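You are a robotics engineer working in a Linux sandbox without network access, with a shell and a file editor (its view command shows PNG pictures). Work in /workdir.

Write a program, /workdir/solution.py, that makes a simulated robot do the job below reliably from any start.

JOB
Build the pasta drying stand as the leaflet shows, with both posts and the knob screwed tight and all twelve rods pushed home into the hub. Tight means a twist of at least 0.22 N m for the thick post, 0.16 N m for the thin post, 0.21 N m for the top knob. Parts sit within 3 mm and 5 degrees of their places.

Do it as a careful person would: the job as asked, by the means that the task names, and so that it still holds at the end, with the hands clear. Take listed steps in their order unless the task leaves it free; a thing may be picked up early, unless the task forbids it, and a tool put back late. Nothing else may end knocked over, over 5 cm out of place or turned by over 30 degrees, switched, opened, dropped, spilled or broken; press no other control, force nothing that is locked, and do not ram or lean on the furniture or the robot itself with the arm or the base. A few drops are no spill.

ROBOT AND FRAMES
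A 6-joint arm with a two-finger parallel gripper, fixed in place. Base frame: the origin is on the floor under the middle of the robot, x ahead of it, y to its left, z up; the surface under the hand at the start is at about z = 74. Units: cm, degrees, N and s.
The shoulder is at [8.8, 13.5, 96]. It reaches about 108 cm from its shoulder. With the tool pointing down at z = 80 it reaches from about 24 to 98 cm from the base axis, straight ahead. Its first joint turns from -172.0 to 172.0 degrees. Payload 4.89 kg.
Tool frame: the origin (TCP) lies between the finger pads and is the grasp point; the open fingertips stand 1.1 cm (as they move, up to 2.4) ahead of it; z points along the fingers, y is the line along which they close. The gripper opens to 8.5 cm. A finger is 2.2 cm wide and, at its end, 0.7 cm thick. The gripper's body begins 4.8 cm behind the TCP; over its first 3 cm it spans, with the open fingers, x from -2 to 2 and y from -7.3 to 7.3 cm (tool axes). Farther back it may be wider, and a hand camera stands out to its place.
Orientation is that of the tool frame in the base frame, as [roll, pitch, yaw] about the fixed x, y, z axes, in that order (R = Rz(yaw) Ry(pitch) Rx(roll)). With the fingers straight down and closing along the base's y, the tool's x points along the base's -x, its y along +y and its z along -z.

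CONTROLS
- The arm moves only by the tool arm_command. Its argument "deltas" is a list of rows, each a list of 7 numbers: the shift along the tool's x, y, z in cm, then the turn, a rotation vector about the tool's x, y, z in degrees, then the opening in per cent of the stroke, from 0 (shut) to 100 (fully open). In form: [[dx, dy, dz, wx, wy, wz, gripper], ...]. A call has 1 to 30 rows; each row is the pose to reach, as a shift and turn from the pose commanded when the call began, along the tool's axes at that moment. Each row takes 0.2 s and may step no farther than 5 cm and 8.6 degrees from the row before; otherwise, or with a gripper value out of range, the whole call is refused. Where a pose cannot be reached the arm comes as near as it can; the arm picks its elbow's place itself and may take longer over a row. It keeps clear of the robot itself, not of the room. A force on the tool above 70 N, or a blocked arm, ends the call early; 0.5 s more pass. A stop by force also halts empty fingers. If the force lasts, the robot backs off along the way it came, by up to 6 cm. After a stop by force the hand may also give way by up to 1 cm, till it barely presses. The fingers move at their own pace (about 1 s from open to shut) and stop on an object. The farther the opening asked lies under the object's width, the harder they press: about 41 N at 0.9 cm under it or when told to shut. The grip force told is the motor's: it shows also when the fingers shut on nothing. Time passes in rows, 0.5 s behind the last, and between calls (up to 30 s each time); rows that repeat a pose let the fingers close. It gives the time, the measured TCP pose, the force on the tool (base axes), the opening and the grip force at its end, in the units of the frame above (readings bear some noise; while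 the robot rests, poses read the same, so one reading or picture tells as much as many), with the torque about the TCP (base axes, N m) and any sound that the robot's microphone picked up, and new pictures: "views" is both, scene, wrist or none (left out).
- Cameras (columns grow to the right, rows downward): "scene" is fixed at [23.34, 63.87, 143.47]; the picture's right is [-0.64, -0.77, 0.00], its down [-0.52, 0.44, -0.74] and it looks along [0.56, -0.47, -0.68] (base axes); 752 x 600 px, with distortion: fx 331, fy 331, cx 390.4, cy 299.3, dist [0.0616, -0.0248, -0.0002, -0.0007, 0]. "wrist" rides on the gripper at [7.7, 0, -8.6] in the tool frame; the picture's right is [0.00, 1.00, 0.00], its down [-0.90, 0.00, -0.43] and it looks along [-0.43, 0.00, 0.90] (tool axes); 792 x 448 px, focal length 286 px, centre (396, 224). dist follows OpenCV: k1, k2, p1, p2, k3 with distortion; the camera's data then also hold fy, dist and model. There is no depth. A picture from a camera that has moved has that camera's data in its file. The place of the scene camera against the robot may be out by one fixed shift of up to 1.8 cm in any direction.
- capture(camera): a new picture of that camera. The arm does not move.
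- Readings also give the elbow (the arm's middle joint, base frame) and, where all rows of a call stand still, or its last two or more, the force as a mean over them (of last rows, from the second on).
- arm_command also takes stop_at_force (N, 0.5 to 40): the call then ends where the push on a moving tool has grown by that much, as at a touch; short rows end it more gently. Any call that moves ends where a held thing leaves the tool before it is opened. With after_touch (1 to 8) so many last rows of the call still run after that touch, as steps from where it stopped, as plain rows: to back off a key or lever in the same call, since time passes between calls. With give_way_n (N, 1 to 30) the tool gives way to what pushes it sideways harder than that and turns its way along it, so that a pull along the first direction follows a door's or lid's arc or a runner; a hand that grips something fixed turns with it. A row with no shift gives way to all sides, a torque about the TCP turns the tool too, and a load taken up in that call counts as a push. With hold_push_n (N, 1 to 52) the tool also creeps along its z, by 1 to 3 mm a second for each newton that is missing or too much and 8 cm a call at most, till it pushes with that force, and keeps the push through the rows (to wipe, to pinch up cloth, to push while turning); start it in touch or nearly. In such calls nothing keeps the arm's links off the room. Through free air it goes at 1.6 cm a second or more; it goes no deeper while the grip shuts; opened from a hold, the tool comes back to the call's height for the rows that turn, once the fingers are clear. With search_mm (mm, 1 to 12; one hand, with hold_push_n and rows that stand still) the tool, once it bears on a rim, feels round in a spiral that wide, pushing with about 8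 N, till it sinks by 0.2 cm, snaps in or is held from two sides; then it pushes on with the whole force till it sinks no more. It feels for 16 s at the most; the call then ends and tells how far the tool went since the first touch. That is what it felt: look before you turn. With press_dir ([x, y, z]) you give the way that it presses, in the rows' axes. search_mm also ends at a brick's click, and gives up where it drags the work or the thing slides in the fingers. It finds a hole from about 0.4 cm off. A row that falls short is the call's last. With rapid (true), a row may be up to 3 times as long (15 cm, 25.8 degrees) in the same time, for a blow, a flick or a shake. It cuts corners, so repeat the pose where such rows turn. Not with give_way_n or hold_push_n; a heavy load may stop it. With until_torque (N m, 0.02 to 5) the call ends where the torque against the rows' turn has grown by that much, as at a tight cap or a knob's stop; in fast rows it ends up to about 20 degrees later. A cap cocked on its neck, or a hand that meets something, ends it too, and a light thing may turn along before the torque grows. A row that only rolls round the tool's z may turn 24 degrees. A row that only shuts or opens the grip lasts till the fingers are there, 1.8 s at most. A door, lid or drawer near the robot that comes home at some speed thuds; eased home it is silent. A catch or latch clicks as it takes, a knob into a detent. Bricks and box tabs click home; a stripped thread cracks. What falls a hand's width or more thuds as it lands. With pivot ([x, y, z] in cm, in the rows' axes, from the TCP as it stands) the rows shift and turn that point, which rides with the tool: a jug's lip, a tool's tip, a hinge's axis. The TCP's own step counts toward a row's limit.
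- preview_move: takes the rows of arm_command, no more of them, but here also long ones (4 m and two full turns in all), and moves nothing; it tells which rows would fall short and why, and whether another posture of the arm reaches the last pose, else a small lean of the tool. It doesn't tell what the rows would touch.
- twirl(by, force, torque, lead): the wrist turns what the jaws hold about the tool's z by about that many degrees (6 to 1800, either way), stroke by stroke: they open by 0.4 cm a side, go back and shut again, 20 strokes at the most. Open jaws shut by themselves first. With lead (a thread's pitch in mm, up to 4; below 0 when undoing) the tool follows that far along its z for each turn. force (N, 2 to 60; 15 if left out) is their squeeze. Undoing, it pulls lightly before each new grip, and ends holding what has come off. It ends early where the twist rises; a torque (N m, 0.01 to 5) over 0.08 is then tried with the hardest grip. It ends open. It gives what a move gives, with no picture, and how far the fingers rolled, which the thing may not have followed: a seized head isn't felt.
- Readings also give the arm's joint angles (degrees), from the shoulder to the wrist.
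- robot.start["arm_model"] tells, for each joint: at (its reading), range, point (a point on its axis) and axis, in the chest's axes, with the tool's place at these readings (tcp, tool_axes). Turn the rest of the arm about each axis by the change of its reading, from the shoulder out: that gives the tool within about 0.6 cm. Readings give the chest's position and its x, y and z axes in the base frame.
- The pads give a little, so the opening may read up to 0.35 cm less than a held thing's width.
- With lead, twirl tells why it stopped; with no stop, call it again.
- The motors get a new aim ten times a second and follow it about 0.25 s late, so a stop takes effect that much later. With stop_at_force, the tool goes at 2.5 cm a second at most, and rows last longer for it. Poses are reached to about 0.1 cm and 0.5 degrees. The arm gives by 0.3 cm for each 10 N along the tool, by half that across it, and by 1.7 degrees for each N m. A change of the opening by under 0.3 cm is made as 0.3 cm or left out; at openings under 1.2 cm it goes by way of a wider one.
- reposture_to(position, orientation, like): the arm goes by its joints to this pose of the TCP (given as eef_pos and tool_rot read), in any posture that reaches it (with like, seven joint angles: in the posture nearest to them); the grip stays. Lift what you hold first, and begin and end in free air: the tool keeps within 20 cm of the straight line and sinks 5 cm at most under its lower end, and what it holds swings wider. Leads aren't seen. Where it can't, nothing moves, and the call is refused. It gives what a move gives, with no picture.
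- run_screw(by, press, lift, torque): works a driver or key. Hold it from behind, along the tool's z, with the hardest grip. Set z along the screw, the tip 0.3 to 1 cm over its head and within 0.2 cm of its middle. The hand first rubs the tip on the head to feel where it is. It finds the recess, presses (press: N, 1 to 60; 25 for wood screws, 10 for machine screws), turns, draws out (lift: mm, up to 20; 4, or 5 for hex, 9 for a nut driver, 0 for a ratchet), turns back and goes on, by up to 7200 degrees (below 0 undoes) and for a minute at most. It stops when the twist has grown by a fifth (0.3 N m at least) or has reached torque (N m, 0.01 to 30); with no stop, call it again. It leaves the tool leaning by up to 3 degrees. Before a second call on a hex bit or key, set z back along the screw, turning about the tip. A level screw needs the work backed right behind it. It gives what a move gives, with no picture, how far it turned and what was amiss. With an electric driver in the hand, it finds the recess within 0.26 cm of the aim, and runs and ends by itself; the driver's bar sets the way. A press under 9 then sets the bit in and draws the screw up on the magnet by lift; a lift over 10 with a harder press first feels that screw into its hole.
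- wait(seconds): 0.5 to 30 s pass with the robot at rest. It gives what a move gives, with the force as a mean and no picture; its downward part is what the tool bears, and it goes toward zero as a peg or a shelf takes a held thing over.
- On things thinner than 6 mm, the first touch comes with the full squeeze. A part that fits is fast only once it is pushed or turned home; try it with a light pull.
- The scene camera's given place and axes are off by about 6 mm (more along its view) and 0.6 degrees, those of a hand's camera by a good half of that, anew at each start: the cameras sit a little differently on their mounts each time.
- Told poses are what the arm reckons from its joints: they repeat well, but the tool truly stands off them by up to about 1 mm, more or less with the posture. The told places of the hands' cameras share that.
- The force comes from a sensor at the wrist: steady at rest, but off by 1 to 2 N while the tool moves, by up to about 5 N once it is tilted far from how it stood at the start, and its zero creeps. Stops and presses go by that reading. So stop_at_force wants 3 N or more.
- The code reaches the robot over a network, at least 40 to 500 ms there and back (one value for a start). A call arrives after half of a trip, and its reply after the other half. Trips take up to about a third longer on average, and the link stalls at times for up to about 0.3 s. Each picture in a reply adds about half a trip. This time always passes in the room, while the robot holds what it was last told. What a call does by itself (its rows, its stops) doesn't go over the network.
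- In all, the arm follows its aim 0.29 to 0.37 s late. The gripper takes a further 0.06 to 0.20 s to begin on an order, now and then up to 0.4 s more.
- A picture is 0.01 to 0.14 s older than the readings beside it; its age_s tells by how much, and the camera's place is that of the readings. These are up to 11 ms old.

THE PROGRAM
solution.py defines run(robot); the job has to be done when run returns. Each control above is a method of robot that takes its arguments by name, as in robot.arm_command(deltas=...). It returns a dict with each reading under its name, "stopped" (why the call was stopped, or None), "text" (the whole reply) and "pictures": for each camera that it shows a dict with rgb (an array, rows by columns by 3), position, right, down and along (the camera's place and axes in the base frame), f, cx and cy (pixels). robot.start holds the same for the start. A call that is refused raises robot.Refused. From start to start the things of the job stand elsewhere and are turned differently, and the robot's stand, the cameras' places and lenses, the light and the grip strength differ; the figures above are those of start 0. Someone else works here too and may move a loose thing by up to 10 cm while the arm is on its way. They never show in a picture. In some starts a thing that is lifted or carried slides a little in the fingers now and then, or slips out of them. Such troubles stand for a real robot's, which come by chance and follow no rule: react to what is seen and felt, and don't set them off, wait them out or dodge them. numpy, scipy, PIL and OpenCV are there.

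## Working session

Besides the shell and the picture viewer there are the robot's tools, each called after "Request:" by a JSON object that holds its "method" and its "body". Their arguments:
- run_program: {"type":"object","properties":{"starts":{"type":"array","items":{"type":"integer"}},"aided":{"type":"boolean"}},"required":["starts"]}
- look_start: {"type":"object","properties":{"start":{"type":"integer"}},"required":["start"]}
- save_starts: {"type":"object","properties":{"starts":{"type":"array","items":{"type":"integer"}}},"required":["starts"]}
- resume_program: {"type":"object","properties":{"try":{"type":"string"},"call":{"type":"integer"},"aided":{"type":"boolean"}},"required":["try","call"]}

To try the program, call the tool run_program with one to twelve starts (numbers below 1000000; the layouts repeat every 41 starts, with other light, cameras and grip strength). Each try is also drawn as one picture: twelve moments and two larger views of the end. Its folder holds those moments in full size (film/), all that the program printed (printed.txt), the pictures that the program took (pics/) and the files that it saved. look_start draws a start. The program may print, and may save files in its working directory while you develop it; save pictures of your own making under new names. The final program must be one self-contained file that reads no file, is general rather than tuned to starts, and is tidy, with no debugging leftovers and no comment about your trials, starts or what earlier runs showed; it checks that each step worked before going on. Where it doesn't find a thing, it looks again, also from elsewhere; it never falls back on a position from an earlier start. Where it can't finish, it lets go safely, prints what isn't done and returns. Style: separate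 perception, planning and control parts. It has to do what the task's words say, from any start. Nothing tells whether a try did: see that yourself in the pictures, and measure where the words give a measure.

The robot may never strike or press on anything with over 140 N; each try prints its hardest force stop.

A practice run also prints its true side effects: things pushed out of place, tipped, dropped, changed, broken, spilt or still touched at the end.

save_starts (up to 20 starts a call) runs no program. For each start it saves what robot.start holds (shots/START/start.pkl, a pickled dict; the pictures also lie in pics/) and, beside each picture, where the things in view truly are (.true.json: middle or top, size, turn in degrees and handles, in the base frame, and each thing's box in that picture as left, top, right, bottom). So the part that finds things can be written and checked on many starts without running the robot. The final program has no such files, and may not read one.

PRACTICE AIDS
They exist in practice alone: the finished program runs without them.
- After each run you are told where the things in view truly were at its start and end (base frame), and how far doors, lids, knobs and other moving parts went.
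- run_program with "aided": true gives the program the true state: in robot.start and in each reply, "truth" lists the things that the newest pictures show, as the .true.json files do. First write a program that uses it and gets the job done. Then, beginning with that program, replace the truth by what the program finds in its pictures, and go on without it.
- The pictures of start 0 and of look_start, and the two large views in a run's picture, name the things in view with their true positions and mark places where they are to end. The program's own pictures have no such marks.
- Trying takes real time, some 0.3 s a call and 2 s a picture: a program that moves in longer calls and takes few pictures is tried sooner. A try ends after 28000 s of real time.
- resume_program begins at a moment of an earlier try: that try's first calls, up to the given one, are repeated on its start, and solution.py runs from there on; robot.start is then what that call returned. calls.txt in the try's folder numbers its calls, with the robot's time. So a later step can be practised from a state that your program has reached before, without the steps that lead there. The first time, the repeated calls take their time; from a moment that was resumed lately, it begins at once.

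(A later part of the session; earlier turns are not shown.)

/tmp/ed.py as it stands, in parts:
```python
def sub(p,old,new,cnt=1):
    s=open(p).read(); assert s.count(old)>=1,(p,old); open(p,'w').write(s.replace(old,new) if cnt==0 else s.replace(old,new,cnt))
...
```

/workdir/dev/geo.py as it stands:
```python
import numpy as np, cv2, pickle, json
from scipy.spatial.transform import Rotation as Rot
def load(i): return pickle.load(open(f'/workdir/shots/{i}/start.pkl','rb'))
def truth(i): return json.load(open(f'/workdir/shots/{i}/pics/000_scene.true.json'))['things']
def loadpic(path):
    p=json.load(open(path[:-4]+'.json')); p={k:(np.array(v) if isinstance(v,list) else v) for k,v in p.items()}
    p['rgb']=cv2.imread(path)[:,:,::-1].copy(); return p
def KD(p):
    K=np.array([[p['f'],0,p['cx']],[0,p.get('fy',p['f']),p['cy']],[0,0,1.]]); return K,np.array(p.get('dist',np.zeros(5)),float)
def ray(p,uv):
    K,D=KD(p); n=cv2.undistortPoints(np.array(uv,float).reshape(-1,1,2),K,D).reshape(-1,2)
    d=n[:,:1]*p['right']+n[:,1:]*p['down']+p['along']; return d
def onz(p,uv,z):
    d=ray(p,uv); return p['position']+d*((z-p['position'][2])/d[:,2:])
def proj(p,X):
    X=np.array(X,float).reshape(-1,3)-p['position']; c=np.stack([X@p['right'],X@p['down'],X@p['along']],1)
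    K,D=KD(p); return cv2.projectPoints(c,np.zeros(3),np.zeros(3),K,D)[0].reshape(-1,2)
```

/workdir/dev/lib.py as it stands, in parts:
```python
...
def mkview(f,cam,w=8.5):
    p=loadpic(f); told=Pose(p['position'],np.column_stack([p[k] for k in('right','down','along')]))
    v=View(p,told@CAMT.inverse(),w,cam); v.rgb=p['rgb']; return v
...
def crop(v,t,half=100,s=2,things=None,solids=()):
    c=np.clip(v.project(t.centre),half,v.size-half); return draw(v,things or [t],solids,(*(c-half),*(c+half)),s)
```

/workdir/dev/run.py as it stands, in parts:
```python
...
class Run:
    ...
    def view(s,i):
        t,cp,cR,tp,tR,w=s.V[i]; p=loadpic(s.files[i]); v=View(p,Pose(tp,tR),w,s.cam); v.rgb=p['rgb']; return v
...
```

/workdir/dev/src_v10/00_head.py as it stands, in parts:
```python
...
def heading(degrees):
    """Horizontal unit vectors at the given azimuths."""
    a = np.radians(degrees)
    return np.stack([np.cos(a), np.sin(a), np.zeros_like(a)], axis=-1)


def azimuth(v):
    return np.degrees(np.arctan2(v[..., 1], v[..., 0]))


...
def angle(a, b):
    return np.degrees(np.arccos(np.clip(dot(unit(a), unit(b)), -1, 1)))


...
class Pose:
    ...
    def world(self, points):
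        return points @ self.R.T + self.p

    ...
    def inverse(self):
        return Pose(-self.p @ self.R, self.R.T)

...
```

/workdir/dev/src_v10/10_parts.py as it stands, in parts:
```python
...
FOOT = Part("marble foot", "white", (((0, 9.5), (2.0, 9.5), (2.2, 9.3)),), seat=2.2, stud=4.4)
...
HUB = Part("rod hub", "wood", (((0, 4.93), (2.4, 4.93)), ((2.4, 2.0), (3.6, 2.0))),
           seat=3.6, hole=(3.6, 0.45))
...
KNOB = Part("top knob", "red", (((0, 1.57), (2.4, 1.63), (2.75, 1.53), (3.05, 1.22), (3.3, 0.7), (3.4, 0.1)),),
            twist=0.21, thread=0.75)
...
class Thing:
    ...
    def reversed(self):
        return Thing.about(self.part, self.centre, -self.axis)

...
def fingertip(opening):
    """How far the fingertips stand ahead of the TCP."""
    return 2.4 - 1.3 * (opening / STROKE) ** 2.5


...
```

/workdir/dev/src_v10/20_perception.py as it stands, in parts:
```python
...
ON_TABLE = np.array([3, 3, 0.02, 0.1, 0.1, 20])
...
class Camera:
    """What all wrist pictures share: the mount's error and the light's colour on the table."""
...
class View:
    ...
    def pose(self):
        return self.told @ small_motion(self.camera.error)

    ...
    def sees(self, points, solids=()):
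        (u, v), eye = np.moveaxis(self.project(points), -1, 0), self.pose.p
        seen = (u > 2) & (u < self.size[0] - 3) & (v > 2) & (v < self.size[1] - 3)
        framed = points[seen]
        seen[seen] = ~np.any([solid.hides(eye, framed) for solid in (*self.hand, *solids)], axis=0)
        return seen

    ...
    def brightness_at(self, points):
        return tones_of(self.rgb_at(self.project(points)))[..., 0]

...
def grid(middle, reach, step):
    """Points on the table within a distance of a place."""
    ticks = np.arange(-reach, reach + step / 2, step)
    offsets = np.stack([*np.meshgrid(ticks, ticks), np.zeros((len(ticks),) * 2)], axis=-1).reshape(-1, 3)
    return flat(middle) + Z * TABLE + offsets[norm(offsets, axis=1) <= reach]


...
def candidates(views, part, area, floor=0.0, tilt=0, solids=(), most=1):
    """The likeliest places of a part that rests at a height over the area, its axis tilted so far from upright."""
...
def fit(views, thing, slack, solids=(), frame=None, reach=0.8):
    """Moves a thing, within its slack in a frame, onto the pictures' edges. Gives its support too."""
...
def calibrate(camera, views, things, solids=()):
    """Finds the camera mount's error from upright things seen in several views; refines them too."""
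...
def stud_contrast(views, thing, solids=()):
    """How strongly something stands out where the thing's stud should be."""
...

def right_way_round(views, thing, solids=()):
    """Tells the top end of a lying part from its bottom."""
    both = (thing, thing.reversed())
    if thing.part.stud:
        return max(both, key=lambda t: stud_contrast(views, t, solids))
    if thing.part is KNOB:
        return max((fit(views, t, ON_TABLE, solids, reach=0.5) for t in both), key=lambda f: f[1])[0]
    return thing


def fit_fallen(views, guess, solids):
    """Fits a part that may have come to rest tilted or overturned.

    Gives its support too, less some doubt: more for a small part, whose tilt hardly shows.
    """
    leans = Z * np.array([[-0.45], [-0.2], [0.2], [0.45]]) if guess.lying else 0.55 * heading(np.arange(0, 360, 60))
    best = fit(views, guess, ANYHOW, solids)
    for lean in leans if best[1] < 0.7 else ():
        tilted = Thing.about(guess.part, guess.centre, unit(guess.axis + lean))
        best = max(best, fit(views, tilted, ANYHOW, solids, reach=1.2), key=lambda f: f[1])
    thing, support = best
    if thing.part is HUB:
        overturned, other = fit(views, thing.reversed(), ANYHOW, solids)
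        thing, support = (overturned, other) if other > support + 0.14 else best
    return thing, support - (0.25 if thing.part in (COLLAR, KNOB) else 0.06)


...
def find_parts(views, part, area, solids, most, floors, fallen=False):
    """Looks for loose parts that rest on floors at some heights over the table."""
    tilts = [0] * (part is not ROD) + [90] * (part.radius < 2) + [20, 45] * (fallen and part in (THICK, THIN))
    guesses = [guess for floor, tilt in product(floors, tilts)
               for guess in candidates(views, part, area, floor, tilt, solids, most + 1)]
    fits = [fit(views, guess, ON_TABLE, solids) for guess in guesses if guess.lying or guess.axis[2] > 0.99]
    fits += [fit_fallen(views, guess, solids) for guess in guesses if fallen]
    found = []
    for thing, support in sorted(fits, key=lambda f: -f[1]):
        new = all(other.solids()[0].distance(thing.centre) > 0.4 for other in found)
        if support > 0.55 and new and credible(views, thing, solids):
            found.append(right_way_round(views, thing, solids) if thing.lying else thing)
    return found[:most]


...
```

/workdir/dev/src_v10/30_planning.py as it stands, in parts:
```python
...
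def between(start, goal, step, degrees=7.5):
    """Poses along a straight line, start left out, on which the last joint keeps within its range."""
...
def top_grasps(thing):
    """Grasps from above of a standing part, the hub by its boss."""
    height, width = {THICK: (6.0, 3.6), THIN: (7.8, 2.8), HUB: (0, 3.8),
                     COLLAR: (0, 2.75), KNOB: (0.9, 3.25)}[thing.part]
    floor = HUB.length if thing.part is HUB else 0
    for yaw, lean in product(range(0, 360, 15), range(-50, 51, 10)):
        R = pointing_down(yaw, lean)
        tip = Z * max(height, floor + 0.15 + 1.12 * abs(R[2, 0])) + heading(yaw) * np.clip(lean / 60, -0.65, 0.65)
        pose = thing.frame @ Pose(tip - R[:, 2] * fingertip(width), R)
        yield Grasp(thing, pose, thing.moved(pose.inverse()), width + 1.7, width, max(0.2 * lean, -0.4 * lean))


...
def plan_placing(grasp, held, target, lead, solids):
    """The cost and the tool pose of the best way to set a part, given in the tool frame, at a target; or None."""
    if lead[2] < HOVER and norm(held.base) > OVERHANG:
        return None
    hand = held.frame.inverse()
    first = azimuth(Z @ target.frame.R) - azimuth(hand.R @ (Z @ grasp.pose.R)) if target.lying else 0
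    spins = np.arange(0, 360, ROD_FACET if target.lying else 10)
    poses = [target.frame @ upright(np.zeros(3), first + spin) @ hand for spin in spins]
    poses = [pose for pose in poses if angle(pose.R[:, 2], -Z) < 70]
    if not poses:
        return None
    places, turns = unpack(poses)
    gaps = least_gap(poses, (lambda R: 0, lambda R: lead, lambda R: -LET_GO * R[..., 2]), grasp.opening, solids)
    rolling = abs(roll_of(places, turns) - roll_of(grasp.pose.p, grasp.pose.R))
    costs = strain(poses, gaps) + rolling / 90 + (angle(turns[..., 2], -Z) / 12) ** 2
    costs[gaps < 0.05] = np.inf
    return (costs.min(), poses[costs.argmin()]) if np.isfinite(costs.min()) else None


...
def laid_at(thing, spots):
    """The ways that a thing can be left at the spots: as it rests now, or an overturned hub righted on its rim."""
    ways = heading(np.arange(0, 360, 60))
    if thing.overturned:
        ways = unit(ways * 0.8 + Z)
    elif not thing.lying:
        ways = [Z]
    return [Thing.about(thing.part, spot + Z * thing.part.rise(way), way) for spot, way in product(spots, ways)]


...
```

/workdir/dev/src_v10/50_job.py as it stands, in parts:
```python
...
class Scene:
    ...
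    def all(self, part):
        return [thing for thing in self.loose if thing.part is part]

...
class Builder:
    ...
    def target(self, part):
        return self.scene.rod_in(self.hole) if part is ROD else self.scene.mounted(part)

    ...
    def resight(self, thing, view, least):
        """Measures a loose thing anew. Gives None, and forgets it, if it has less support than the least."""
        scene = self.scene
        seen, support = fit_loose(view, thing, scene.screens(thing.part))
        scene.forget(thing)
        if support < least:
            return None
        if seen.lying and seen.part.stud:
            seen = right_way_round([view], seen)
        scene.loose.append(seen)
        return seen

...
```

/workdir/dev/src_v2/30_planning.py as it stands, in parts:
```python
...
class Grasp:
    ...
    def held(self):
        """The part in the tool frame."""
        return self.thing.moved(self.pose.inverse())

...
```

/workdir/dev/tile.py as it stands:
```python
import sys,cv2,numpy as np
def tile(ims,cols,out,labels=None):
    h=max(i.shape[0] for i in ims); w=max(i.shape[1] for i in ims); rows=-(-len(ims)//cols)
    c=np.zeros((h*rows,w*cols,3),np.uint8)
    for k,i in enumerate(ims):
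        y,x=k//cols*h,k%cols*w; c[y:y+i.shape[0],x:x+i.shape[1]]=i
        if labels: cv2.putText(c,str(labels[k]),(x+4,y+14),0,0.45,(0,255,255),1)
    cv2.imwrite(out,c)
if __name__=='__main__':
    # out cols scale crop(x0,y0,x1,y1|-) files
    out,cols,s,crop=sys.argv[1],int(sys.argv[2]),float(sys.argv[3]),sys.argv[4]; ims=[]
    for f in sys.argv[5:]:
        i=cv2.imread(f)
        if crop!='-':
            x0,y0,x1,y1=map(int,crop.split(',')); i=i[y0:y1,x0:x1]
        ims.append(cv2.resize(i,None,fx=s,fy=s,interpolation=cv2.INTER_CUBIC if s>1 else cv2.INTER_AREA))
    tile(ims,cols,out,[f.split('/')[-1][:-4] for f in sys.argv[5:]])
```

```bash
cd /workdir; cat dev/strip.py; cat dev/rim.py; cat dev/drop.py; cat dev/hook.py; cat dev/lib.py; cat dev/ed.py; cat runs/058_start260/printed.txt; ls runs/058_start260 runs/058_start260/pics | head -120
```

```text
import glob,cv2,sys
sys.path.insert(0,'/workdir/dev')
from tile import tile
d,lo,hi,out=sys.argv[1],float(sys.argv[2]),float(sys.argv[3]),sys.argv[4]
t={int(l.split()[0]):float(l.split()[1]) for l in open(d+'/calls.txt')}
sel=[(t.get(int(f.split('/')[-1][:3]),0),f) for f in sorted(glob.glob(d+'/pics/*_wrist.png'))]
sel=[s for s in sel if lo<s[0]<hi]; print(len(sel),[s[0] for s in sel])
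tile([cv2.resize(cv2.imread(f),(330,187),interpolation=cv2.INTER_AREA) for _,f in sel[:42]],6,out,[f'{a:.0f}' for a,_ in sel[:42]])


# ---- practice only: stand the collar on its rim first
_mount=Builder.mount; _did=[]
def mount(self,part):
    if part is COLLAR and not _did:
        _did.append(1); t=self.scene.all(part)[0]; rng=np.random.default_rng(int(time.time())%1000)
        places=[Thing.about(COLLAR,s+Z*1.4,heading(np.array(a))) for s in self.scene.roomy_spots(t) for a in np.arange(0,360,30.)]
        for i in rng.permutation(len(places)):
            if self.plan(t,places[i]):
                self.pick(t,places[i]); self.set_down(places[i]); print('stood on rim',_f(places[i].centre),_f(places[i].axis)); break
    if part is KNOB: raise Stuck('practice ends')
    return _mount(self,part)
Builder.mount=mount


# ---- practice only: drop parts near the stand
_rng=np.random.default_rng(int(time.time()*1000)%2**31); _dropped={}
_hover=Builder.hover
def hover(self,target,lead):
    part=target.part; n=len(self.scene.filled); key=(part.name,n)
    if lead is not LIFT and _dropped.get(key,0)<_TIMES and part.name in _PARTS and (part is not ROD or n in _ROUNDS):
        _dropped[key]=_dropped.get(key,0)+1; pose=self.placing(target,lead); goal=pose.shifted(lead)
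        corners=route(self.arm.aim,goal,self.arm.width,self.scene.solids(),self.scene.table,self.load.now); poses=[]
        for a,b in zip([self.arm.aim,*corners],corners): poses+=between(a,b,3.5)
        near=[i for i,p in enumerate(poses) if norm(flat(self.load.now.moved(p).centre-self.scene.foot))<(15 if part is not ROD else 18)]
        i=int(_rng.integers(0,min(11,len(poses)))) if _EARLY else int(_rng.choice(near)); self.arm.follow(poses[:i+1]); t=self.load.now.moved(self.arm.pose)
        self.arm.grip(self.arm.width+1.2); self.arm.send(np.zeros((5,6))); self.arm.grip(0)
        _log('## drop',part.name,_f(t.centre-self.scene.foot),_f(t.axis)); raise Mishap('practice drop of the '+part.name)
    return _hover(self,target,lead)
Builder.hover=hover
_seek=Builder.seek
def seek(self,*a):
    t0=time.process_time(); t=_seek(self,*a); _log('## found',t.part.name,_f(t.centre-self.scene.foot),_f(t.axis),'cpu %.0f'%(time.process_time()-t0)); return t
Builder.seek=seek
_fill=Builder.fill
def fill(self,count):
    if count>_LAST: raise Stuck('practice ends')
    return _fill(self,count)
Builder.fill=fill
_lost=[]
_all=Scene.all
Scene.all=lambda self,part:[t for t in _all(self,part) if all(t.apart(o)>3 and t.apart(o.reversed())>3 for o in _lost)]
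_persist=Builder.persist
def persist(self,step,*a):
    while True:
        try: return _persist(self,step,*a)
        except Stuck as e:
            if step.__name__!='fill' or 'practice' in str(e): raise
            _log('## GAVE UP',e); self.let_go(); _lost.extend(t for t in self.scene.all(ROD) if not self.scene.in_rest(t))
            if not self.scene.all(ROD): raise
Builder.persist=persist

_EARLY=False; _TIMES=1; _BACK=''; _back={}
_present=Builder.present
def present(self):
    v=_present(self); name=self.load.now.part.name
    if name in _BACK and name not in _back: _back[name]=1; raise Mishap('practice put back of the '+name)
    return v
Builder.present=present


# ---- development instrumentation
import pickle, time, traceback
def _f(v): return np.array2string(np.asarray(v,float),precision=2,suppress_small=True,separator=',').replace(' ','')
_LOG=open('log.txt','w'); _N=[0]; _T={}
def _log(*a): print(*a,file=_LOG,flush=True)
_send=Arm.send
def _s(self,rows,**o):
    r=_send(self,rows,**o); l=self.reply; _N[0]+=1
    extra=[x for x in l['text'].split('\n') if not x.startswith('stopped') and x.split(':')[0] not in('clock','eef_pos','tool_rot','force','torque','grip_width','grasp_force','joint angles','elbow','chest position','chest axes',"joints allow a turn about the tool's z of",'mean force','stopped','truth') and x]
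    who=[f.name for f in traceback.extract_stack()[-6:-1] if f.name not in('follow','w','_s','persist')]
    _log(' c%d t%.0f'%(_N[0],l['clock']),'/'.join(who[-2:]),len(rows),_f(l['eef_pos']),'e',_f(self.pose.p-self.aim.p),'er',_f(turn_vector((self.aim.inverse()@self.pose).R).round(1)),'q7 %.0f'%l['joint angles'][6],'F',_f(l['force']),'Tz',l['torque'][2],'w',l['grip_width'],l['grasp_force'],(l['stopped'] or '')[:48],str(extra)[:260] if extra else '')
    return r
Arm.send=_s
_look=Arm.look; _V=[]
def _l(self):
    v=_look(self); _V.append((self.reply['clock'],v.told.p,v.told.R,v.tool.p,v.tool.R,self.width)); pickle.dump(_V,open('views.pkl','wb')); _log(' look',len(_V)-1); return v
Arm.look=_l
_fit=fit
def fit(views,thing,slack,solids=(),frame=None,reach=0.8):
    t,s=_fit(views,thing,slack,solids,frame,reach); who=traceback.extract_stack()[-2].name
    if who not in('<listcomp>','<genexpr>','find_parts'): _log('  fit',who,thing.part.name,_f(t.centre),'d',_f(t.centre-thing.centre),'ang %.1f sup %.2f'%(angle(t.axis,thing.axis),s))
    return t,s
def _wrap(name):
    f=getattr(Builder,name)
    def w(self,*a,**k):
        _log('>>',name,*[getattr(x,'name',None) or getattr(getattr(x,'part',None),'name','') for x in a]); t0=time.process_time()
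        try: r=f(self,*a,**k)
        except (Mishap,Stuck) as e: _log('!!',name,e); raise
        if name=='survey':
            s=self.scene; _log('cal',_f(self.camera.error),'foot',_f(s.foot),'cpu %.0f'%(time.process_time()-t0)); [_log('   ',t.part.name,_f(t.centre),_f(t.axis)) for t in s.loose if t.part is not ROD]; _log('    rods',len(s.all(ROD)))
            pickle.dump(dict(foot=s.foot,table=(s.table.p,s.table.R),fixed=[(x.pose.p,x.pose.R,x.half,x.round) for x in s.fixed],loose=[(t.part.name,t.base,t.axis) for t in s.loose],error=self.camera.error,tint=self.camera.tint),open('scene.pkl','wb'))
            if _STOP=='survey': raise Stuck('dev stop %d'%len(s.loose))
        if name=='check_load': _log('  load',_f(self.load.now.base),_f(self.load.now.axis),'agr %.2f %.2f'%(self.load.agreement,held_agreement(a[0],self.load.taken)),'slid %.2f'%self.load.now.apart(self.load.taken))
        if name=='measure_holes': _log('  phase %.2f'%self.scene.phase,_f(self.scene.foot))
        return r
    setattr(Builder,name,w)
for _n in ('survey','seek','take','shift','press_in','put_on','screw','tighten','measure_holes','insert_rod','recover','check_load','inspect','locate_stand','check_rods','put_back','withdraw'): _wrap(_n)
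_fm=fit_mounted
def fit_mounted(views,place,solids):
    t,s=_fm(views,place,solids)
    if place.part is ROD: _log('  rodend az %.0f ex %.2f yaw %.1f droop %.1f sup %.2f'%(azimuth(place.axis),(t.at(15)-place.at(15))@place.axis,wrap(azimuth(t.axis)-azimuth(place.axis)),np.degrees(t.axis[2]),s))
    else: _log('  seat',place.part.name,_f(t.base-place.base),'sup %.2f'%s)
    return t,s
_ph=Builder.push_home
def push_home(self,home,out,u):
    r=_ph(self,home,out,u); d=self.arm.pose.p-home.p; _log('  push az %.0f bank %.0f front %.0f'%(azimuth(out),np.degrees(np.arcsin(home.R[2,1])),home.R[:,0]@out),r,_f([d@out,d@np.cross(Z,out),d[2]])); return r
Builder.push_home=push_home
_fl=fit_loose
def fit_loose(view,guess,solids):
    t,s=_fl(view,guess,solids); _log('  loose',traceback.extract_stack()[-2].name,guess.part.name,_f(t.centre),'d',_f(t.centre-guess.centre),'ang %.1f sup %.2f agr %.2f'%(angle(t.axis,guess.axis),s,agreement(view,t,solids))); return t,s
_ho=hole_offset
def hole_offset(*a):
    r=_ho(*a); _log('  hole',r if r is None else '%.2f'%r); return r
_run=run
def run(robot):
    try: _run(robot)
    except Exception: _log(traceback.format_exc()); print(traceback.format_exc()[-600:])
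    pickle.dump(_V,open('views.pkl','wb')); _log('cpu',time.process_time())
import glob,json,pickle,sys,time,os
sys.path.insert(0,'/workdir/dev')
for _f in sorted(glob.glob('/workdir/src/[0-9]*.py')): exec(compile(open(_f).read(),_f,'exec'))
from geo import loadpic
from tile import tile
np.set_printoptions(precision=2,suppress=True,linewidth=160)
_a=unit(np.array([-0.4323,0,0.9018])); CAMT=Pose(np.array([7.7,0,-8.6]),np.stack([Y,np.cross(_a,Y),_a],1))
def mkview(f,cam,w=8.5):
    p=loadpic(f); told=Pose(p['position'],np.column_stack([p[k] for k in('right','down','along')]))
    v=View(p,told@CAMT.inverse(),w,cam); v.rgb=p['rgb']; return v
def draw(v,things,solids=(),box_=None,s=1,reach=0.15):
    im=cv2.resize(v.rgb[...,::-1],None,fx=s,fy=s,interpolation=cv2.INTER_CUBIC)
    for t in things:
        e=find_edges(v,t,reach,solids); near=(abs(e.offsets)<np.maximum(1.2,0.09*norm(e.slopes,axis=1)))&(e.weights>0.25)
        for u,k in zip(v.project(e.points),near):
            x,y=((u+.5)*s).astype(int); im[y:y+1+(s>1),x:x+1+(s>1)]=(0,255,0) if k else (255,0,255)
    if box_ is not None:
        x0,y0,x1,y1=[int(c*s) for c in box_]; im=im[max(y0,0):y1,max(x0,0):x1]
    return im
def crop(v,t,half=100,s=2,things=None,solids=()):
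    c=np.clip(v.project(t.centre),half,v.size-half); return draw(v,things or [t],solids,(*(c-half),*(c+half)),s)
def sub(p,old,new,cnt=1):
    s=open(p).read(); assert s.count(old)>=1,(p,old); open(p,'w').write(s.replace(old,new) if cnt==0 else s.replace(old,new,cnt))
def between(p,a,b,new):
    s=open(p).read(); i=s.index(a); j=s.index(b,i) if b else len(s); open(p,'w').write(s[:i]+new+s[j:])
The thick post is tight at 0.43 N m.
The thin post is tight at 0.33 N m.
Trying again: a move was stopped: stopped in row 6: the held thing left the tool; the commanded pose is now the measured one.
Trying again: the top knob did not go over the stud.
Trying again: a move was stopped: stopped in row 11: the held thing left the tool; the commanded pose is now the measured one.
The top knob is tight at 0.37 N m.
runs/058_start260:
calls.txt
film
film.png
pics
printed.txt
solution.py

runs/058_start260/pics:
000_scene.json
000_scene.png
000_wrist.json
000_wrist.png
003_wrist.json
003_wrist.png
006_wrist.json
006_wrist.png
008_wrist.json
008_wrist.png
011_wrist.json
011_wrist.png
013_wrist.json
013_wrist.png
015_wrist.json
015_wrist.png
018_wrist.json
018_wrist.png
020_wrist.json
020_wrist.png
023_wrist.json
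023_wrist.png
025_wrist.json
025_wrist.png
028_wrist.json
028_wrist.png
030_wrist.json
030_wrist.png
033_wrist.json
033_wrist.png
036_wrist.json
036_wrist.png
040_wrist.json
040_wrist.png
042_wrist.json
042_wrist.png
046_wrist.json
046_wrist.png
056_wrist.json
056_wrist.png
058_wrist.json
058_wrist.png
061_wrist.json
061_wrist.png
064_wrist.json
064_wrist.png
067_wrist.json
067_wrist.png
076_wrist.json
076_wrist.png
079_wrist.json
079_wrist.png
082_wrist.json
082_wrist.png
085_wrist.json
085_wrist.png
138_wrist.json
138_wrist.png
140_wrist.json
140_wrist.png
142_wrist.json
142_wrist.png
146_wrist.json
146_wrist.png
148_wrist.json
148_wrist.png
151_wrist.json
151_wrist.png
202_wrist.json
202_wrist.png
204_wrist.json
204_wrist.png
206_wrist.json
206_wrist.png
209_wrist.json
209_wrist.png
211_wrist.json
211_wrist.png
215_wrist.json
215_wrist.png
223_wrist.json
223_wrist.png
226_wrist.json
226_wrist.png
228_wrist.json
228_wrist.png
231_wrist.json
231_wrist.png
233_wrist.json
233_wrist.png
236_wrist.json
236_wrist.png
245_wrist.json
245_wrist.png
247_wrist.json
247_wrist.png
249_wrist.json
249_wrist.png
252_wrist.json
252_wrist.png
254_wrist.json
254_wrist.png
262_wrist.json
262_wrist.png
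264_wrist.json
264_wrist.png
266_wrist.json
266_wrist.png
268_wrist.json
268_wrist.png
271_wrist.json
```

```bash
cd /workdir; cat src/40_control.py; python3 dev/strip.py runs/058_start260 620 800 dev/out.png
```

```text
# =============================================================================
# Control
# =============================================================================

GIVE = 0.012             # cm that the arm gives sideways for each newton
SCATTER = np.array([0.15, 0.15, 0.15, 0.5, 0.5, 0.5])     # how closely the tool reaches a commanded pose


class Mishap(Exception):
    """A step did not go as planned; it may be tried again."""


class Arm:
    """Moves the tool through poses in the base frame and keeps the newest readings."""

    def __init__(self, robot, camera):
        self.robot, self.camera = robot, camera
        self.reply = robot.start
        self.aim = self.pose       # the commanded pose, from which rows count
        self.opening = STROKE

    @property
    def pose(self):
        turns = Rotation.from_euler("xyz", self.reply["tool_rot"], degrees=True).as_matrix()
        return Pose(np.array(self.reply["eef_pos"], float), turns)

    @property
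    def width(self):
        return self.reply["grip_width"]

    @property
    def squeeze(self):
        return self.reply["grasp_force"]

    @property
    def roll(self):
        return self.reply["joint angles"][-1]

    @property
    def force(self):
        return np.array(self.reply["force"], float)

    @property
    def twist(self):
        return self.reply["torque"][2]

    @property
    def leant(self):
        """Whether a link of the arm touched something in the last move."""
        return "leant" in self.reply["text"]

    def send(self, rows, **options):
        """Runs rows of shift and turn at the present opening. Tells whether they ran to their end."""
        deltas = [[*map(float, row), 100 * min(self.opening, STROKE) / STROKE] for row in rows]
        try:
            self.reply = self.robot.arm_command(deltas=deltas, views="none", **options)
        except self.robot.Refused as refusal:
            raise Mishap(f"a move was refused: {refusal}") from refusal
        self.aim = self.aim @ small_motion(np.array(rows[-1], float))
        if self.reply["stopped"] or norm(self.aim.p - self.pose.p) > 0.7:
            self.aim = self.pose
        return not self.reply["stopped"]

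    def follow(self, poses, **options):
        for i in range(0, len(poses), 30):
            steps = [self.aim.inverse() @ pose for pose in poses[i:i + 30]]
            if not self.send([[*step.p, *turn_vector(step.R)] for step in steps], **options):
                return False
        return True

    def travel(self, corners, step=4.5):
        """Goes through free air by straight legs, and keeps the reckoned aim from drifting."""
        poses = []
        for start, goal in zip([self.aim, *corners], corners):
            poses += between(start, goal, step) + [goal]
        if not self.follow(poses):
            raise Mishap(f"a move was stopped: {self.reply['stopped']}")
        miss = self.aim.inverse() @ self.pose
        miss = np.append(miss.p, turn_vector(miss.R))
        self.aim = self.aim @ small_motion(miss - 0.65 * np.clip(miss, -SCATTER, SCATTER))

    def feel(self, legs, force, **options):
        """Creeps through (pose, cm a row) legs. Tells whether a touch ended the move."""
        poses, start = [], self.aim
        for goal, step in legs:
            poses += between(start, goal, step, 2)
            start = goal
        return not self.follow(poses, stop_at_force=force, **options)

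    def ease(self, direction, distance, step, force):
        """Creeps along a direction, giving way to what pushes from the side."""
        self.feel([(self.aim.shifted(direction * distance), step)], force, give_way_n=1)
        self.aim = self.pose

    def bear(self, direction, unloaded, force):
        """Goes on in tiny steps, for a few millimetres at most. Tells whether it came to push with the force."""
        for _ in range(8):
            if (unloaded - self.force) @ direction > force:
                return True
            self.follow([self.aim.shifted(direction * 0.05)] * 3)
        return False

    def search(self, direction, push):
        """Feels round for a hole while pressing along a direction."""
        way = [float(c) for c in direction @ self.aim.R]
        self.send(np.zeros((3, 6)), hold_push_n=push, search_mm=5, press_dir=way)
        self.aim = self.pose

    def give_way(self, unloaded):
        """Follows the side push of a gripped thing that stands fast, till it has all but gone."""
        for _ in range(4):
            push = flat(self.force - unloaded)
            if norm(push) < 2:
                break
            self.follow([self.aim.shifted(GIVE * push)] * 2)

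    def grip(self, opening):
        self.opening = max(opening, 0.0)
        self.send(np.zeros((2, 6)))

    def look(self):
        picture = self.robot.capture(camera="wrist")["pictures"]["wrist"]
        return View(picture, self.pose, self.width, self.camera)

    def roll_to(self, roll, place):
        """Rolls the empty hand about its own axis and centres it on a place."""
        by = roll - self.roll
        turns = np.linspace(0, by, int(abs(by) / 23.5) + 2)
        if not self.send([[*self.aim.local(place), 0, 0, a] for a in turns]):
            raise Mishap(f"the hand could not turn back: {self.reply['stopped']}")

    def spin(self, degrees, torque):
        """Turns a held screw in. Tells whether it began to resist."""
        turns = np.linspace(0, degrees, int(degrees / 23) + 2)
        return not self.send([[0, 0, PITCH * a / 360, 0, 0, a] for a in turns], until_torque=torque)

    def wrench(self, degrees):
        """Turns a held screw on slowly and gives the torque with which it resists."""
        self.send([[0, 0, 0, 0, 0, a] for a in np.arange(2, degrees + 1, 2)])
        return self.twist


12 [621.2, 626.0, 643.6, 649.8, 655.0, 660.7, 665.9, 673.7, 679.0, 689.1, 694.4, 700.0]
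```

```bash
cd /workdir; python3 dev/strip.py runs/058_start260 500 900 dev/out.png; sed -n '255,345p' runs/058_start260/calls.txt | cut -c1-60 | paste - - - | cut -c1-200
```

```text
42 [504.8, 510.3, 512.2, 526.6, 529.9, 535.4, 539.6, 544.9, 548.3, 552.8, 557.3, 580.2, 587.2, 591.3, 594.7, 601.0, 604.1, 607.2, 615.2, 621.2, 626.0, 643.6, 649.8, 655.0, 660.7, 665.9, 673.7, 679.0, 689.1, 694.4, 700.0, 818.0, 819.9, 827.2, 835.4, 843.2, 852.0, 853.3, 859.4, 881.1, 895.3, 897.8]
255 513.9 s arm_command	256 513.9 s capture	257 517.2 s arm_command
258 517.2 s capture	259 522.7 s arm_command	260 522.7 s capture
261 526.5 s arm_command	262 526.6 s capture	263 529.8 s arm_command
264 529.9 s capture	265 535.3 s arm_command	266 535.4 s capture
267 539.5 s arm_command	268 539.6 s capture	269 540.8 s arm_command
270 544.9 s arm_command	271 544.9 s capture	272 546.8 s arm_command
273 546.8 s capture	274 548.3 s arm_command	275 551.0 s arm_command
276 552.8 s arm_command	277 554.3 s arm_command	278 555.6 s arm_command
279 557.3 s arm_command	280 557.4 s capture	281 560.6 s arm_command
282 560.6 s capture	283 566.2 s arm_command	284 566.2 s capture
285 571.3 s arm_command	286 571.4 s capture	287 574.6 s arm_command
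288 574.7 s capture	289 580.1 s arm_command	290 580.2 s capture
291 585.9 s arm_command	292 585.9 s capture	293 587.2 s arm_command
294 591.3 s arm_command	295 591.3 s capture	296 593.2 s arm_command
297 593.2 s capture	298 594.7 s arm_command	299 601.0 s arm_command
300 601.0 s capture	301 602.2 s arm_command	302 604.1 s arm_command
303 605.7 s arm_command	304 607.2 s arm_command	305 608.5 s arm_command
306 615.2 s arm_command	307 616.7 s arm_command	308 619.6 s arm_command
309 621.2 s arm_command	310 624.9 s arm_command	311 626.0 s arm_command
312 627.1 s arm_command	313 628.2 s arm_command	314 629.5 s arm_command
315 633.1 s arm_command	316 634.8 s arm_command	317 638.5 s arm_command
318 640.0 s arm_command	319 643.6 s arm_command	320 645.3 s arm_command
321 649.8 s arm_command	322 651.3 s arm_command	323 655.0 s arm_command
324 656.6 s arm_command	325 660.7 s arm_command	326 662.2 s arm_command
327 665.9 s arm_command	328 667.3 s arm_command	329 672.2 s arm_command
330 673.7 s arm_command	331 677.4 s arm_command	332 679.0 s arm_command
333 683.9 s arm_command	334 685.4 s arm_command	335 689.1 s arm_command
336 690.8 s arm_command	337 694.4 s arm_command	338 695.6 s arm_command
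339 697.9 s arm_command	340 700.0 s arm_command	341 701.3 s arm_command
342 702.4 s arm_command	343 703.6 s arm_command	344 704.9 s arm_command
345 706.2 s arm_command		
```

View /workdir/dev/out.png

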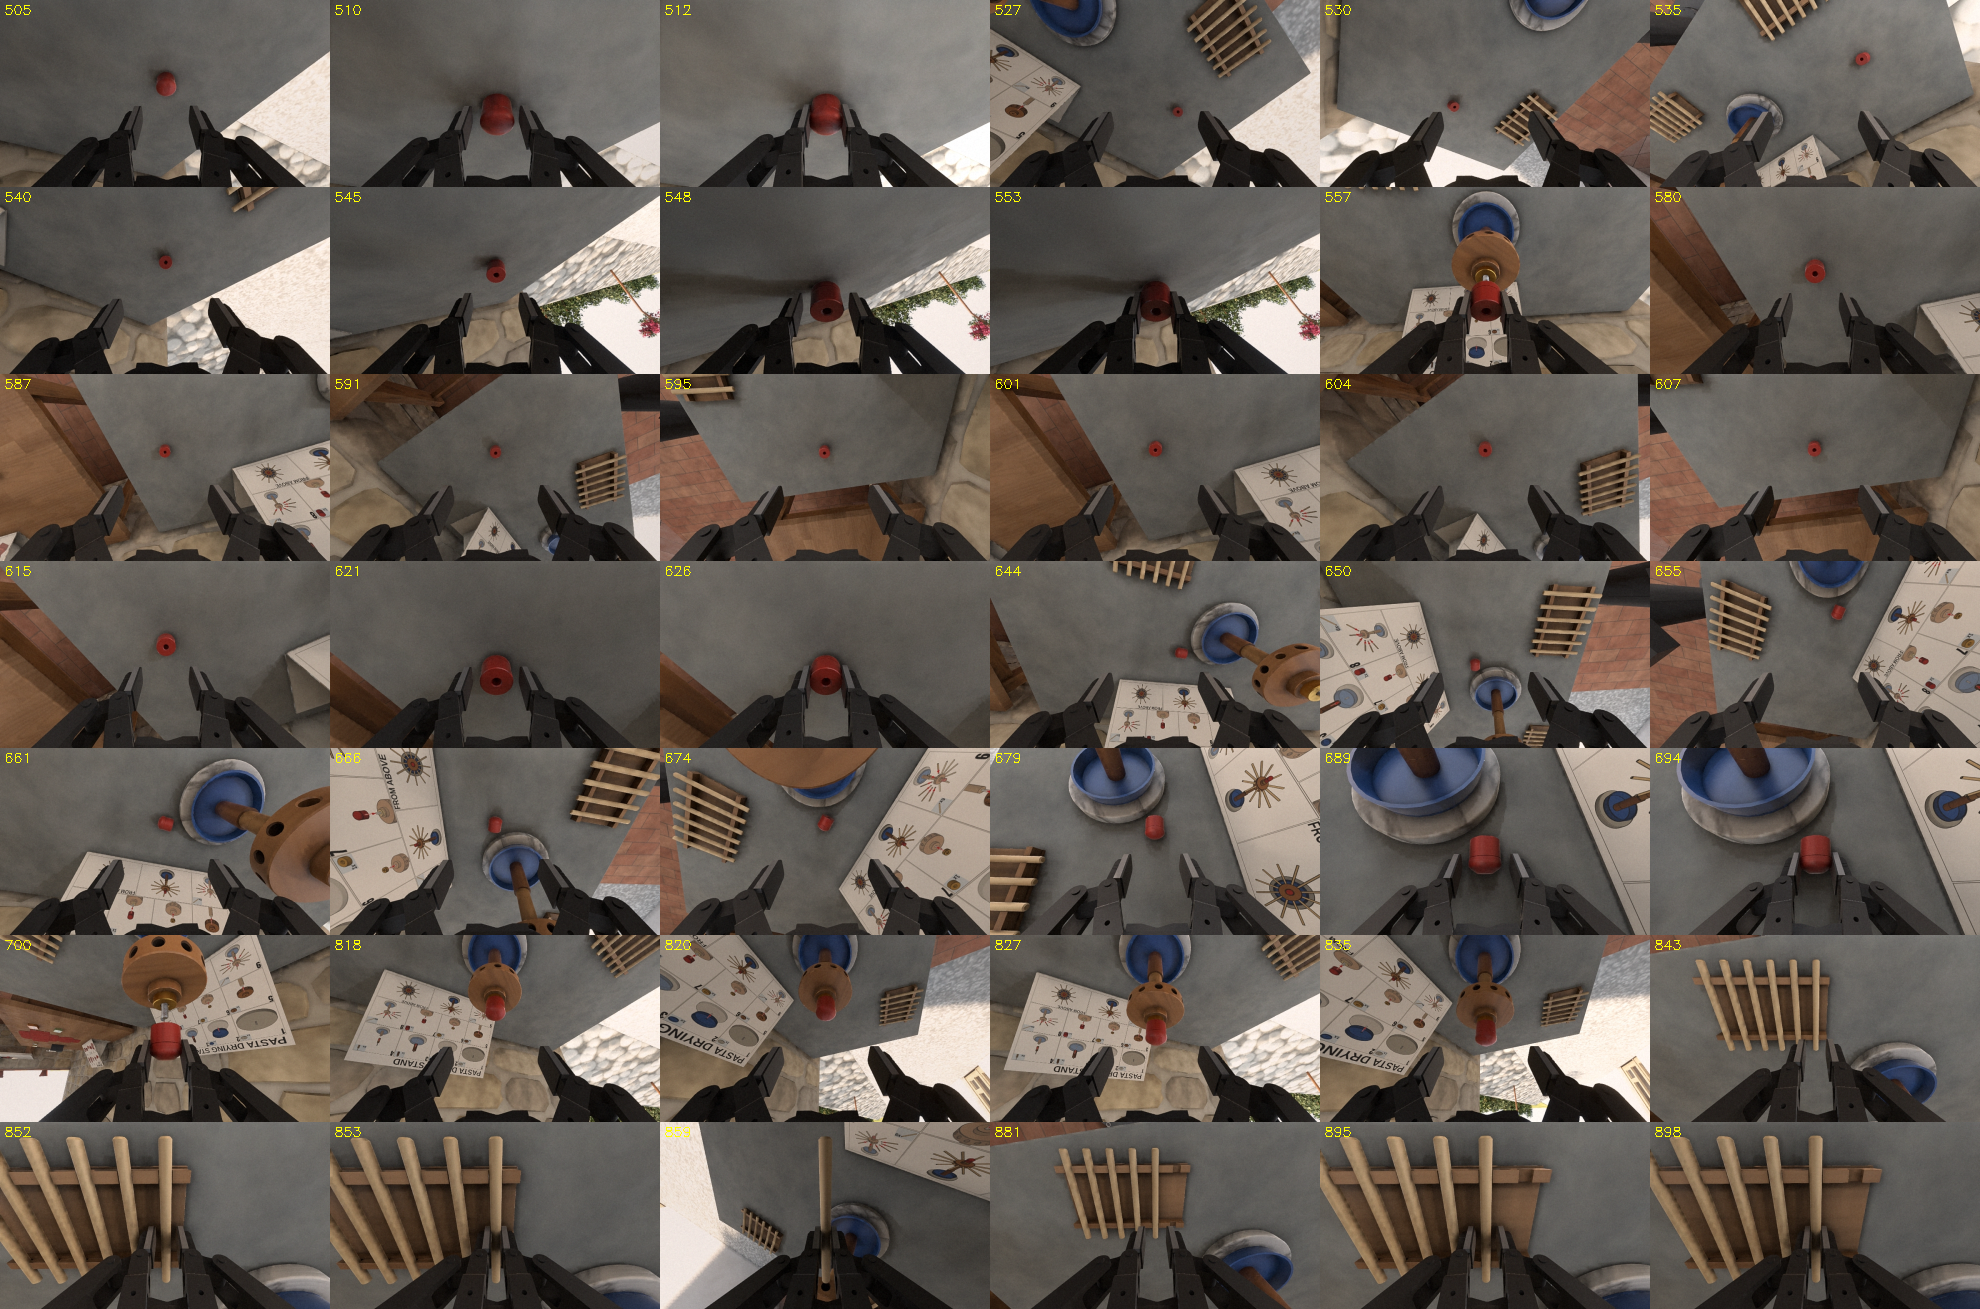

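```bash
cd /workdir; cp -r src dev/src_v10_bak 2>/dev/null; cat > dev/e1.py <<'EOF'
import sys; sys.path.insert(0,'/workdir/dev')
from ed import *
P='/workdir/src/20_perception.py'
between(P,'def right_way_round(','def fit_fallen(','''def bore_contrast(views, thing, solids=()):
    """How much darker the middle of a thing's bottom face is than the rest, in the pictures that show the face."""
    rings = thing.frame.world(heading(np.arange(0, 360, 45)) * np.array([0.15, 0.9])[:, None, None])
    tones = [view.brightness_at(rings) for view in views
             if angle(view.pose.p - thing.base, -thing.axis) < 60 and view.sees(rings, solids).all()]
    return np.median([np.median(outer) - np.median(inner) for inner, outer in tones] or [0])


def right_way_round(views, thing, solids=()):
    """Tells the top end of the knob, or of a lying post, from its bottom."""
    both = (thing, thing.reversed())
    if thing.part is KNOB:
        fits = [fit(views, t, ON_TABLE, solids, reach=0.5) for t in both]
        return max(fits, key=lambda f: (bore_contrast(views, f[0], solids) > 0.4, not f[0].upside_down, f[1]))[0]
    if thing.part.stud and thing.lying:
        return max(both, key=lambda t: stud_contrast(views, t, solids))
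    return thing


''')
sub(P,'''    fits = [fit(views, guess, ON_TABLE, solids) for guess in guesses if guess.lying or guess.axis[2] > 0.99]
''','''    resting = [guess for guess in guesses if guess.lying or guess.axis[2] > 0.99]
    resting += [guess.reversed() for guess in resting if fallen and part is KNOB]
    fits = [fit(views, guess, ON_TABLE, solids) for guess in resting]
''')
sub(P,"found.append(right_way_round(views, thing, solids) if thing.lying else thing)","found.append(right_way_round(views, thing, solids))")
A='/workdir/src/10_parts.py'
sub(A,'''    @property
    def overturned(self):
''','''    @property
    def upside_down(self):
        return self.axis[2] < 0 and not self.lying

    @property
    def overturned(self):
        """Whether this is the hub with its boss underneath."""
''')
L='/workdir/src/30_planning.py'
sub(L,'''    floor = HUB.length if thing.part is HUB else 0
''','''    floor = HUB.length if thing.part is HUB else 0
    frame = (thing.reversed() if thing.upside_down else thing).frame
''')
sub(L,"pose = thing.frame @ Pose(tip - R[:, 2] * fingertip(width), R)","pose = frame @ Pose(tip - R[:, 2] * fingertip(width), R)")
sub(L,'''    hand = held.frame.inverse()
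    first = azimuth(Z @ target.frame.R) - azimuth(hand.R @ (Z @ grasp.pose.R)) if target.lying else 0
''','''    hand, up = held.frame.inverse(), Z @ grasp.pose.R if grasp.thing.lying else -Z
    first = azimuth(Z @ target.frame.R) - azimuth(hand.R @ up) if target.lying else 0
''')
sub(L,'''    """The ways that a thing can be left at the spots: as it rests now, or an overturned hub righted on its rim."""
''','''    """The ways that a thing can be left at the spots.

    It rests as it does now, but an overturned hub is righted on its rim and an upside-down knob laid on its side.
    """
''')
sub(L,'''    elif not thing.lying:
        ways = [Z]''','''    elif not (thing.lying or thing.upside_down):
        ways = [Z]''')
J='/workdir/src/50_job.py'
sub(J,'''        if seen.lying and seen.part.stud:
            seen = right_way_round([view], seen)
''','''        if seen.part.stud or not seen.lying:
            seen = right_way_round([view], seen)
''')
EOF
python3 dev/e1.py; cat > dev/t_inv.py <<'EOF'
exec(open('/workdir/dev/lib.py').read())
d='runs/058_start260/pics/'
cam=Camera(); v0=mkview(d+'003_wrist.png',cam); cam.tint=v0.table[1:]
for name,ids in (('inv far',(262,264,266)),('inv near',(268,)),('inv standoff',(271,)),('inv b',(293,295,298)),('up',(249,))):
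    fs=[f for i in ids for f in glob.glob(d+'%03d_wrist.png'%i)]
    print(name,fs)
print([f[-13:-10] for f in sorted(glob.glob(d+'*_wrist.png'))][38:80])
EOF
python3 dev/t_inv.py; ls runs | tail -40 | paste - - - -
```

```text
inv far ['runs/058_start260/pics/262_wrist.png', 'runs/058_start260/pics/264_wrist.png', 'runs/058_start260/pics/266_wrist.png']
inv near ['runs/058_start260/pics/268_wrist.png']
inv standoff ['runs/058_start260/pics/271_wrist.png']
inv b ['runs/058_start260/pics/293_wrist.png', 'runs/058_start260/pics/295_wrist.png', 'runs/058_start260/pics/298_wrist.png']
up ['runs/058_start260/pics/249_wrist.png']
['215', '223', '226', '228', '231', '233', '236', '245', '247', '249', '252', '254', '262', '264', '266', '268', '271', '274', '276', '279', '290', '293', '295', '298', '300', '302', '304', '306', '309', '311', '319', '321', '323', '325', '327', '330', '332', '335', '337', '340', '398', '400']
053_start30	054_start228	054_start229	054_start230
054_start231	054_start232	054_start233	054_start234
054_start235	054_start236	054_start237	054_start238
054_start239	055_start240	055_start241	055_start242
055_start243	055_start244	055_start245	055_start246
055_start247	055_start248	055_start249	055_start250
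055_start251	056_start242	057_start28	057_start39
058_start252	058_start253	058_start254	058_start255
058_start256	058_start257	058_start258	058_start259
058_start260	058_start261	058_start262	058_start283
```

```bash
cd /workdir; cat > dev/t_inv.py <<'EOF'
exec(open('/workdir/dev/lib.py').read())
d='runs/058_start260/pics/'
cam=Camera(); v0=mkview(d+'003_wrist.png',cam); cam.tint=v0.table[1:]
V=lambda ids,w=8.5:[mkview(d+'%03d_wrist.png'%i,cam,w) for i in ids]
area=grid(np.array([65,0,0.]),70,0.5)
for name,ids,w in (('inv far',(262,264,266),8.5),('inv +near',(262,264,266,268),8.5),('inv standoff',(271,),5),('inv b',(293,295,298),8.5),('inv b close',(293,295,298,300,302,304),8.5),('inv standoff b',(306,),5),('up',(249,),5),('lying',(319,321,323,325,327,330),8.5)):
    vs=V(ids,w); t0=time.time()
    found=find_parts(vs,KNOB,area,[],1,[0],True)
    for t in found:
        r=[fit(vs,x,ON_TABLE,reach=0.5) for x in (t,t.reversed())]
        print(name,t.centre,t.axis,['sup %.2f bore %.2f'%(s,bore_contrast(vs,x)) for x,s in r],'%.1fs'%(time.time()-t0))
    if not found: print(name,'none')
EOF
python3 dev/t_inv.py; head -5 runs/058_start260/calls.txt; ls runs/055_start240 shots | head -70 | paste - - - - - - - - - -
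```

```text
inv far [101.71  -0.47  75.63] [-0.6  0.8  0. ] ['sup 0.56 bore 0.00', 'sup 0.55 bore 0.00'] 0.4s
inv +near none
inv standoff [102.12  -0.59  75.63] [-0.88  0.48  0.  ] ['sup 0.58 bore 0.00', 'sup 0.58 bore 0.00'] 0.2s
inv b [ 36.82 -64.08  75.7 ] [-0.  0. -1.] ['sup 0.50 bore 0.46', 'sup 0.83 bore 0.00'] 0.3s
inv b close [ 36.96 -64.36  75.68] [ 0. -0.  1.] ['sup 0.75 bore 0.00', 'sup 0.47 bore 0.34'] 0.6s
inv standoff b [ 36.97 -64.02  75.71] [-0.  0. -1.] ['sup 0.98 bore 1.21', 'sup 0.48 bore 0.00'] 0.1s
up [101.83   3.93  75.71] [0. 0. 1.] ['sup 0.98 bore 0.00', 'sup 0.95 bore 0.01'] 0.1s
lying none
1 1.3 s arm_command
2 3.6 s arm_command
3 3.6 s capture
4 6.0 s arm_command
5 6.0 s capture
runs/055_start240:	calls.txt	film	film.png	pics	printed.txt	solution.py		shots:	0
1	10	11	12	13	14	15	16	17	18
19	2	20	21	22	23	24	25	26	27
28	29	3	30	31	32	33	34	35	36
37	38	39	4	5	6	7	8	9	
```

```bash
cd /workdir; grep capture runs/058_start260/calls.txt | awk '{printf "%s ",$1}' | cut -c1-700; echo; ls runs/058_start260/pics | grep wrist.png | cut -c1-3 | tr '\n' ' ' | cut -c1-700; echo; wc -l runs/058_start260/calls.txt; cat runs/058_start260/pics/262_wrist.json; ls -la runs/058_start260 runs/058_start260/pics/262*
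```

```text
3 5 7 9 11 13 15 17 19 21 23 25 27 29 32 34 37 45 47 49 52 54 61 64 66 69 114 116 118 121 123 126 171 173 175 178 180 183 191 193 195 198 200 203 211 213 215 218 220 227 229 231 233 235 238 240 243 253 256 258 260 262 264 266 268 271 273 280 282 284 286 288 290 292 295 297 300 355 357 359 361 363 366 368 372 379 382 384 387 395 398 400 403 411 414 416 420 433 436 438 442 453 456 458 461 469 472 474 477 487 490 492 495 505 508 510 513 523 526 528 531 538 541 543 546 553 556 558 561 573 575 577 

000 003 006 008 011 013 015 018 020 023 025 028 030 033 036 040 042 046 056 058 061 064 067 076 079 082 085 138 140 142 146 148 151 202 204 206 209 211 215 223 226 228 231 233 236 245 247 249 252 254 262 264 266 268 271 274 276 279 290 293 295 298 300 302 304 306 309 311 319 321 323 325 327 330 332 335 337 340 398 400 403 405 407 410 412 416 424 427 429 432 441 444 446 449 458 461 463 467 481 484 486 490 502 505 507 510 518 521 524 527 537 540 542 545 556 559 561 564 574 577 580 583 590 593 595 598 605 609 611 614 626 628 630 

579 runs/058_start260/calls.txt
{"position": [77.58, -6.35, 110.05], "right": [0.082, 0.9966, 0.0006], "down": [0.8989, -0.0743, 0.4319], "along": [0.4304, -0.0349, -0.902], "f": 285.9, "cx": 396.0, "cy": 224.0, "age_s": 0.115}-rw-r--r-- 1 agent agent    195 Jan  1  1970 runs/058_start260/pics/262_wrist.json
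-rw-r--r-- 1 agent agent 581519 Jan  1  1970 runs/058_start260/pics/262_wrist.png

runs/058_start260:
total 1572
drwxr-xr-x   4 agent agent    4096 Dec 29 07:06 .
drwxr-xr-x 287 agent agent   12288 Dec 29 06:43 ..
-rw-r--r--   1 agent agent   13310 Jan  1  1970 calls.txt
drwxr-xr-x   2 agent agent    4096 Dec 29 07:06 film
-rw-r--r--   1 agent agent 1452006 Jan  1  1970 film.png
drwxr-xr-x   2 agent agent   12288 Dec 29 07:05 pics
-rw-r--r--   1 agent agent     414 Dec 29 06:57 printed.txt
-rw-r--r--   1 agent agent  100860 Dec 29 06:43 solution.py
```

```bash
cd /workdir; cat > dev/t_inv.py <<'EOF'
exec(open('/workdir/dev/lib.py').read())
def setup(d):
    fs=sorted(glob.glob(d+'*_wrist.png'))[1:14]
    cam=Camera(); vs=[mkview(fs[0],cam)]; cam.tint=vs[0].table[1:]; vs+=[mkview(f,cam) for f in fs[1:]]
    area=grid(np.array([65,0,0.]),80,0.5)
    foot=candidates(vs[:10],FOOT,area[::3],most=1)[0]
    for some in (vs[10:],vs): foot,=calibrate(cam,some,[foot])
    return cam,foot,vs
if __name__=='__main__':
    d='runs/058_start260/pics/'
    cam,foot,vs=setup(d); print(cam.error,foot.base)
    V=lambda ids,w=8.5:[mkview(d+'%03d_wrist.png'%i,cam,w) for i in ids]
    area=grid(np.array([65,0,0.]),80,0.5); ims=[]
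    for name,ids,w in (('inv far',(262,264,266),8.5),('inv +near',(262,264,266,268),8.5),('inv standoff',(271,),5),('inv b',(293,295,298),8.5),('inv b close',(293,295,298,300,302,304),8.5),('inv standoff b',(306,),5),('up',(249,),5),('lying',(319,321,323,325,327,330),8.5)):
        vs=V(ids,w); t0=time.time()
        found=find_parts(vs,KNOB,area,[],1,[0],True)
        for t in found:
            r=[fit(vs,x,ON_TABLE,reach=0.5) for x in (t,t.reversed())]
            print(name,t.centre,t.axis,['sup %.2f bore %.2f'%(s,bore_contrast(vs,x)) for x,s in r],'%.1fs'%(time.time()-t0))
            ims+=[crop(v,t,40,4) for v in vs[-3:]]
        if not found: print(name,'none')
    tile(ims,6,'dev/out.png')
EOF
python3 dev/t_inv.py
```

```text
[-0.09  0.27  0.19 -0.11  0.1   0.5 ] [ 69.02 -24.59  74.  ]
inv far [101.72  -0.65  76.32] [ 0.58  0.09 -0.81] ['sup 0.79 bore 1.15', 'sup 0.99 bore 0.00'] 0.4s
inv +near [101.66  -0.69  76.28] [ 0.58  0.03 -0.81] ['sup 0.84 bore 1.20', 'sup 0.99 bore 0.00'] 0.6s
inv standoff [102.18  -0.85  76.18] [-0.2  -0.19  0.96] ['sup 0.91 bore 0.00', 'sup 0.53 bore 0.00'] 0.2s
inv b [ 36.99 -64.39  75.7 ] [-0.  0. -1.] ['sup 0.97 bore 1.56', 'sup 0.60 bore 0.00'] 0.4s
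inv b close [ 37.   -64.38  75.69] [ 0.  0. -1.] ['sup 0.97 bore 1.48', 'sup 0.63 bore 0.00'] 0.9s
inv standoff b [ 37.02 -64.36  75.7 ] [-0.  0. -1.] ['sup 0.98 bore 1.21', 'sup 0.52 bore 0.00'] 0.1s
up [102.18   3.8   75.7 ] [0. 0. 1.] ['sup 0.98 bore 0.00', 'sup 0.98 bore 0.01'] 0.1s
lying [ 65.01 -37.55  75.64] [-0.77 -0.64  0.  ] ['sup 1.00 bore 0.00', 'sup 0.78 bore 0.00'] 0.8s
```

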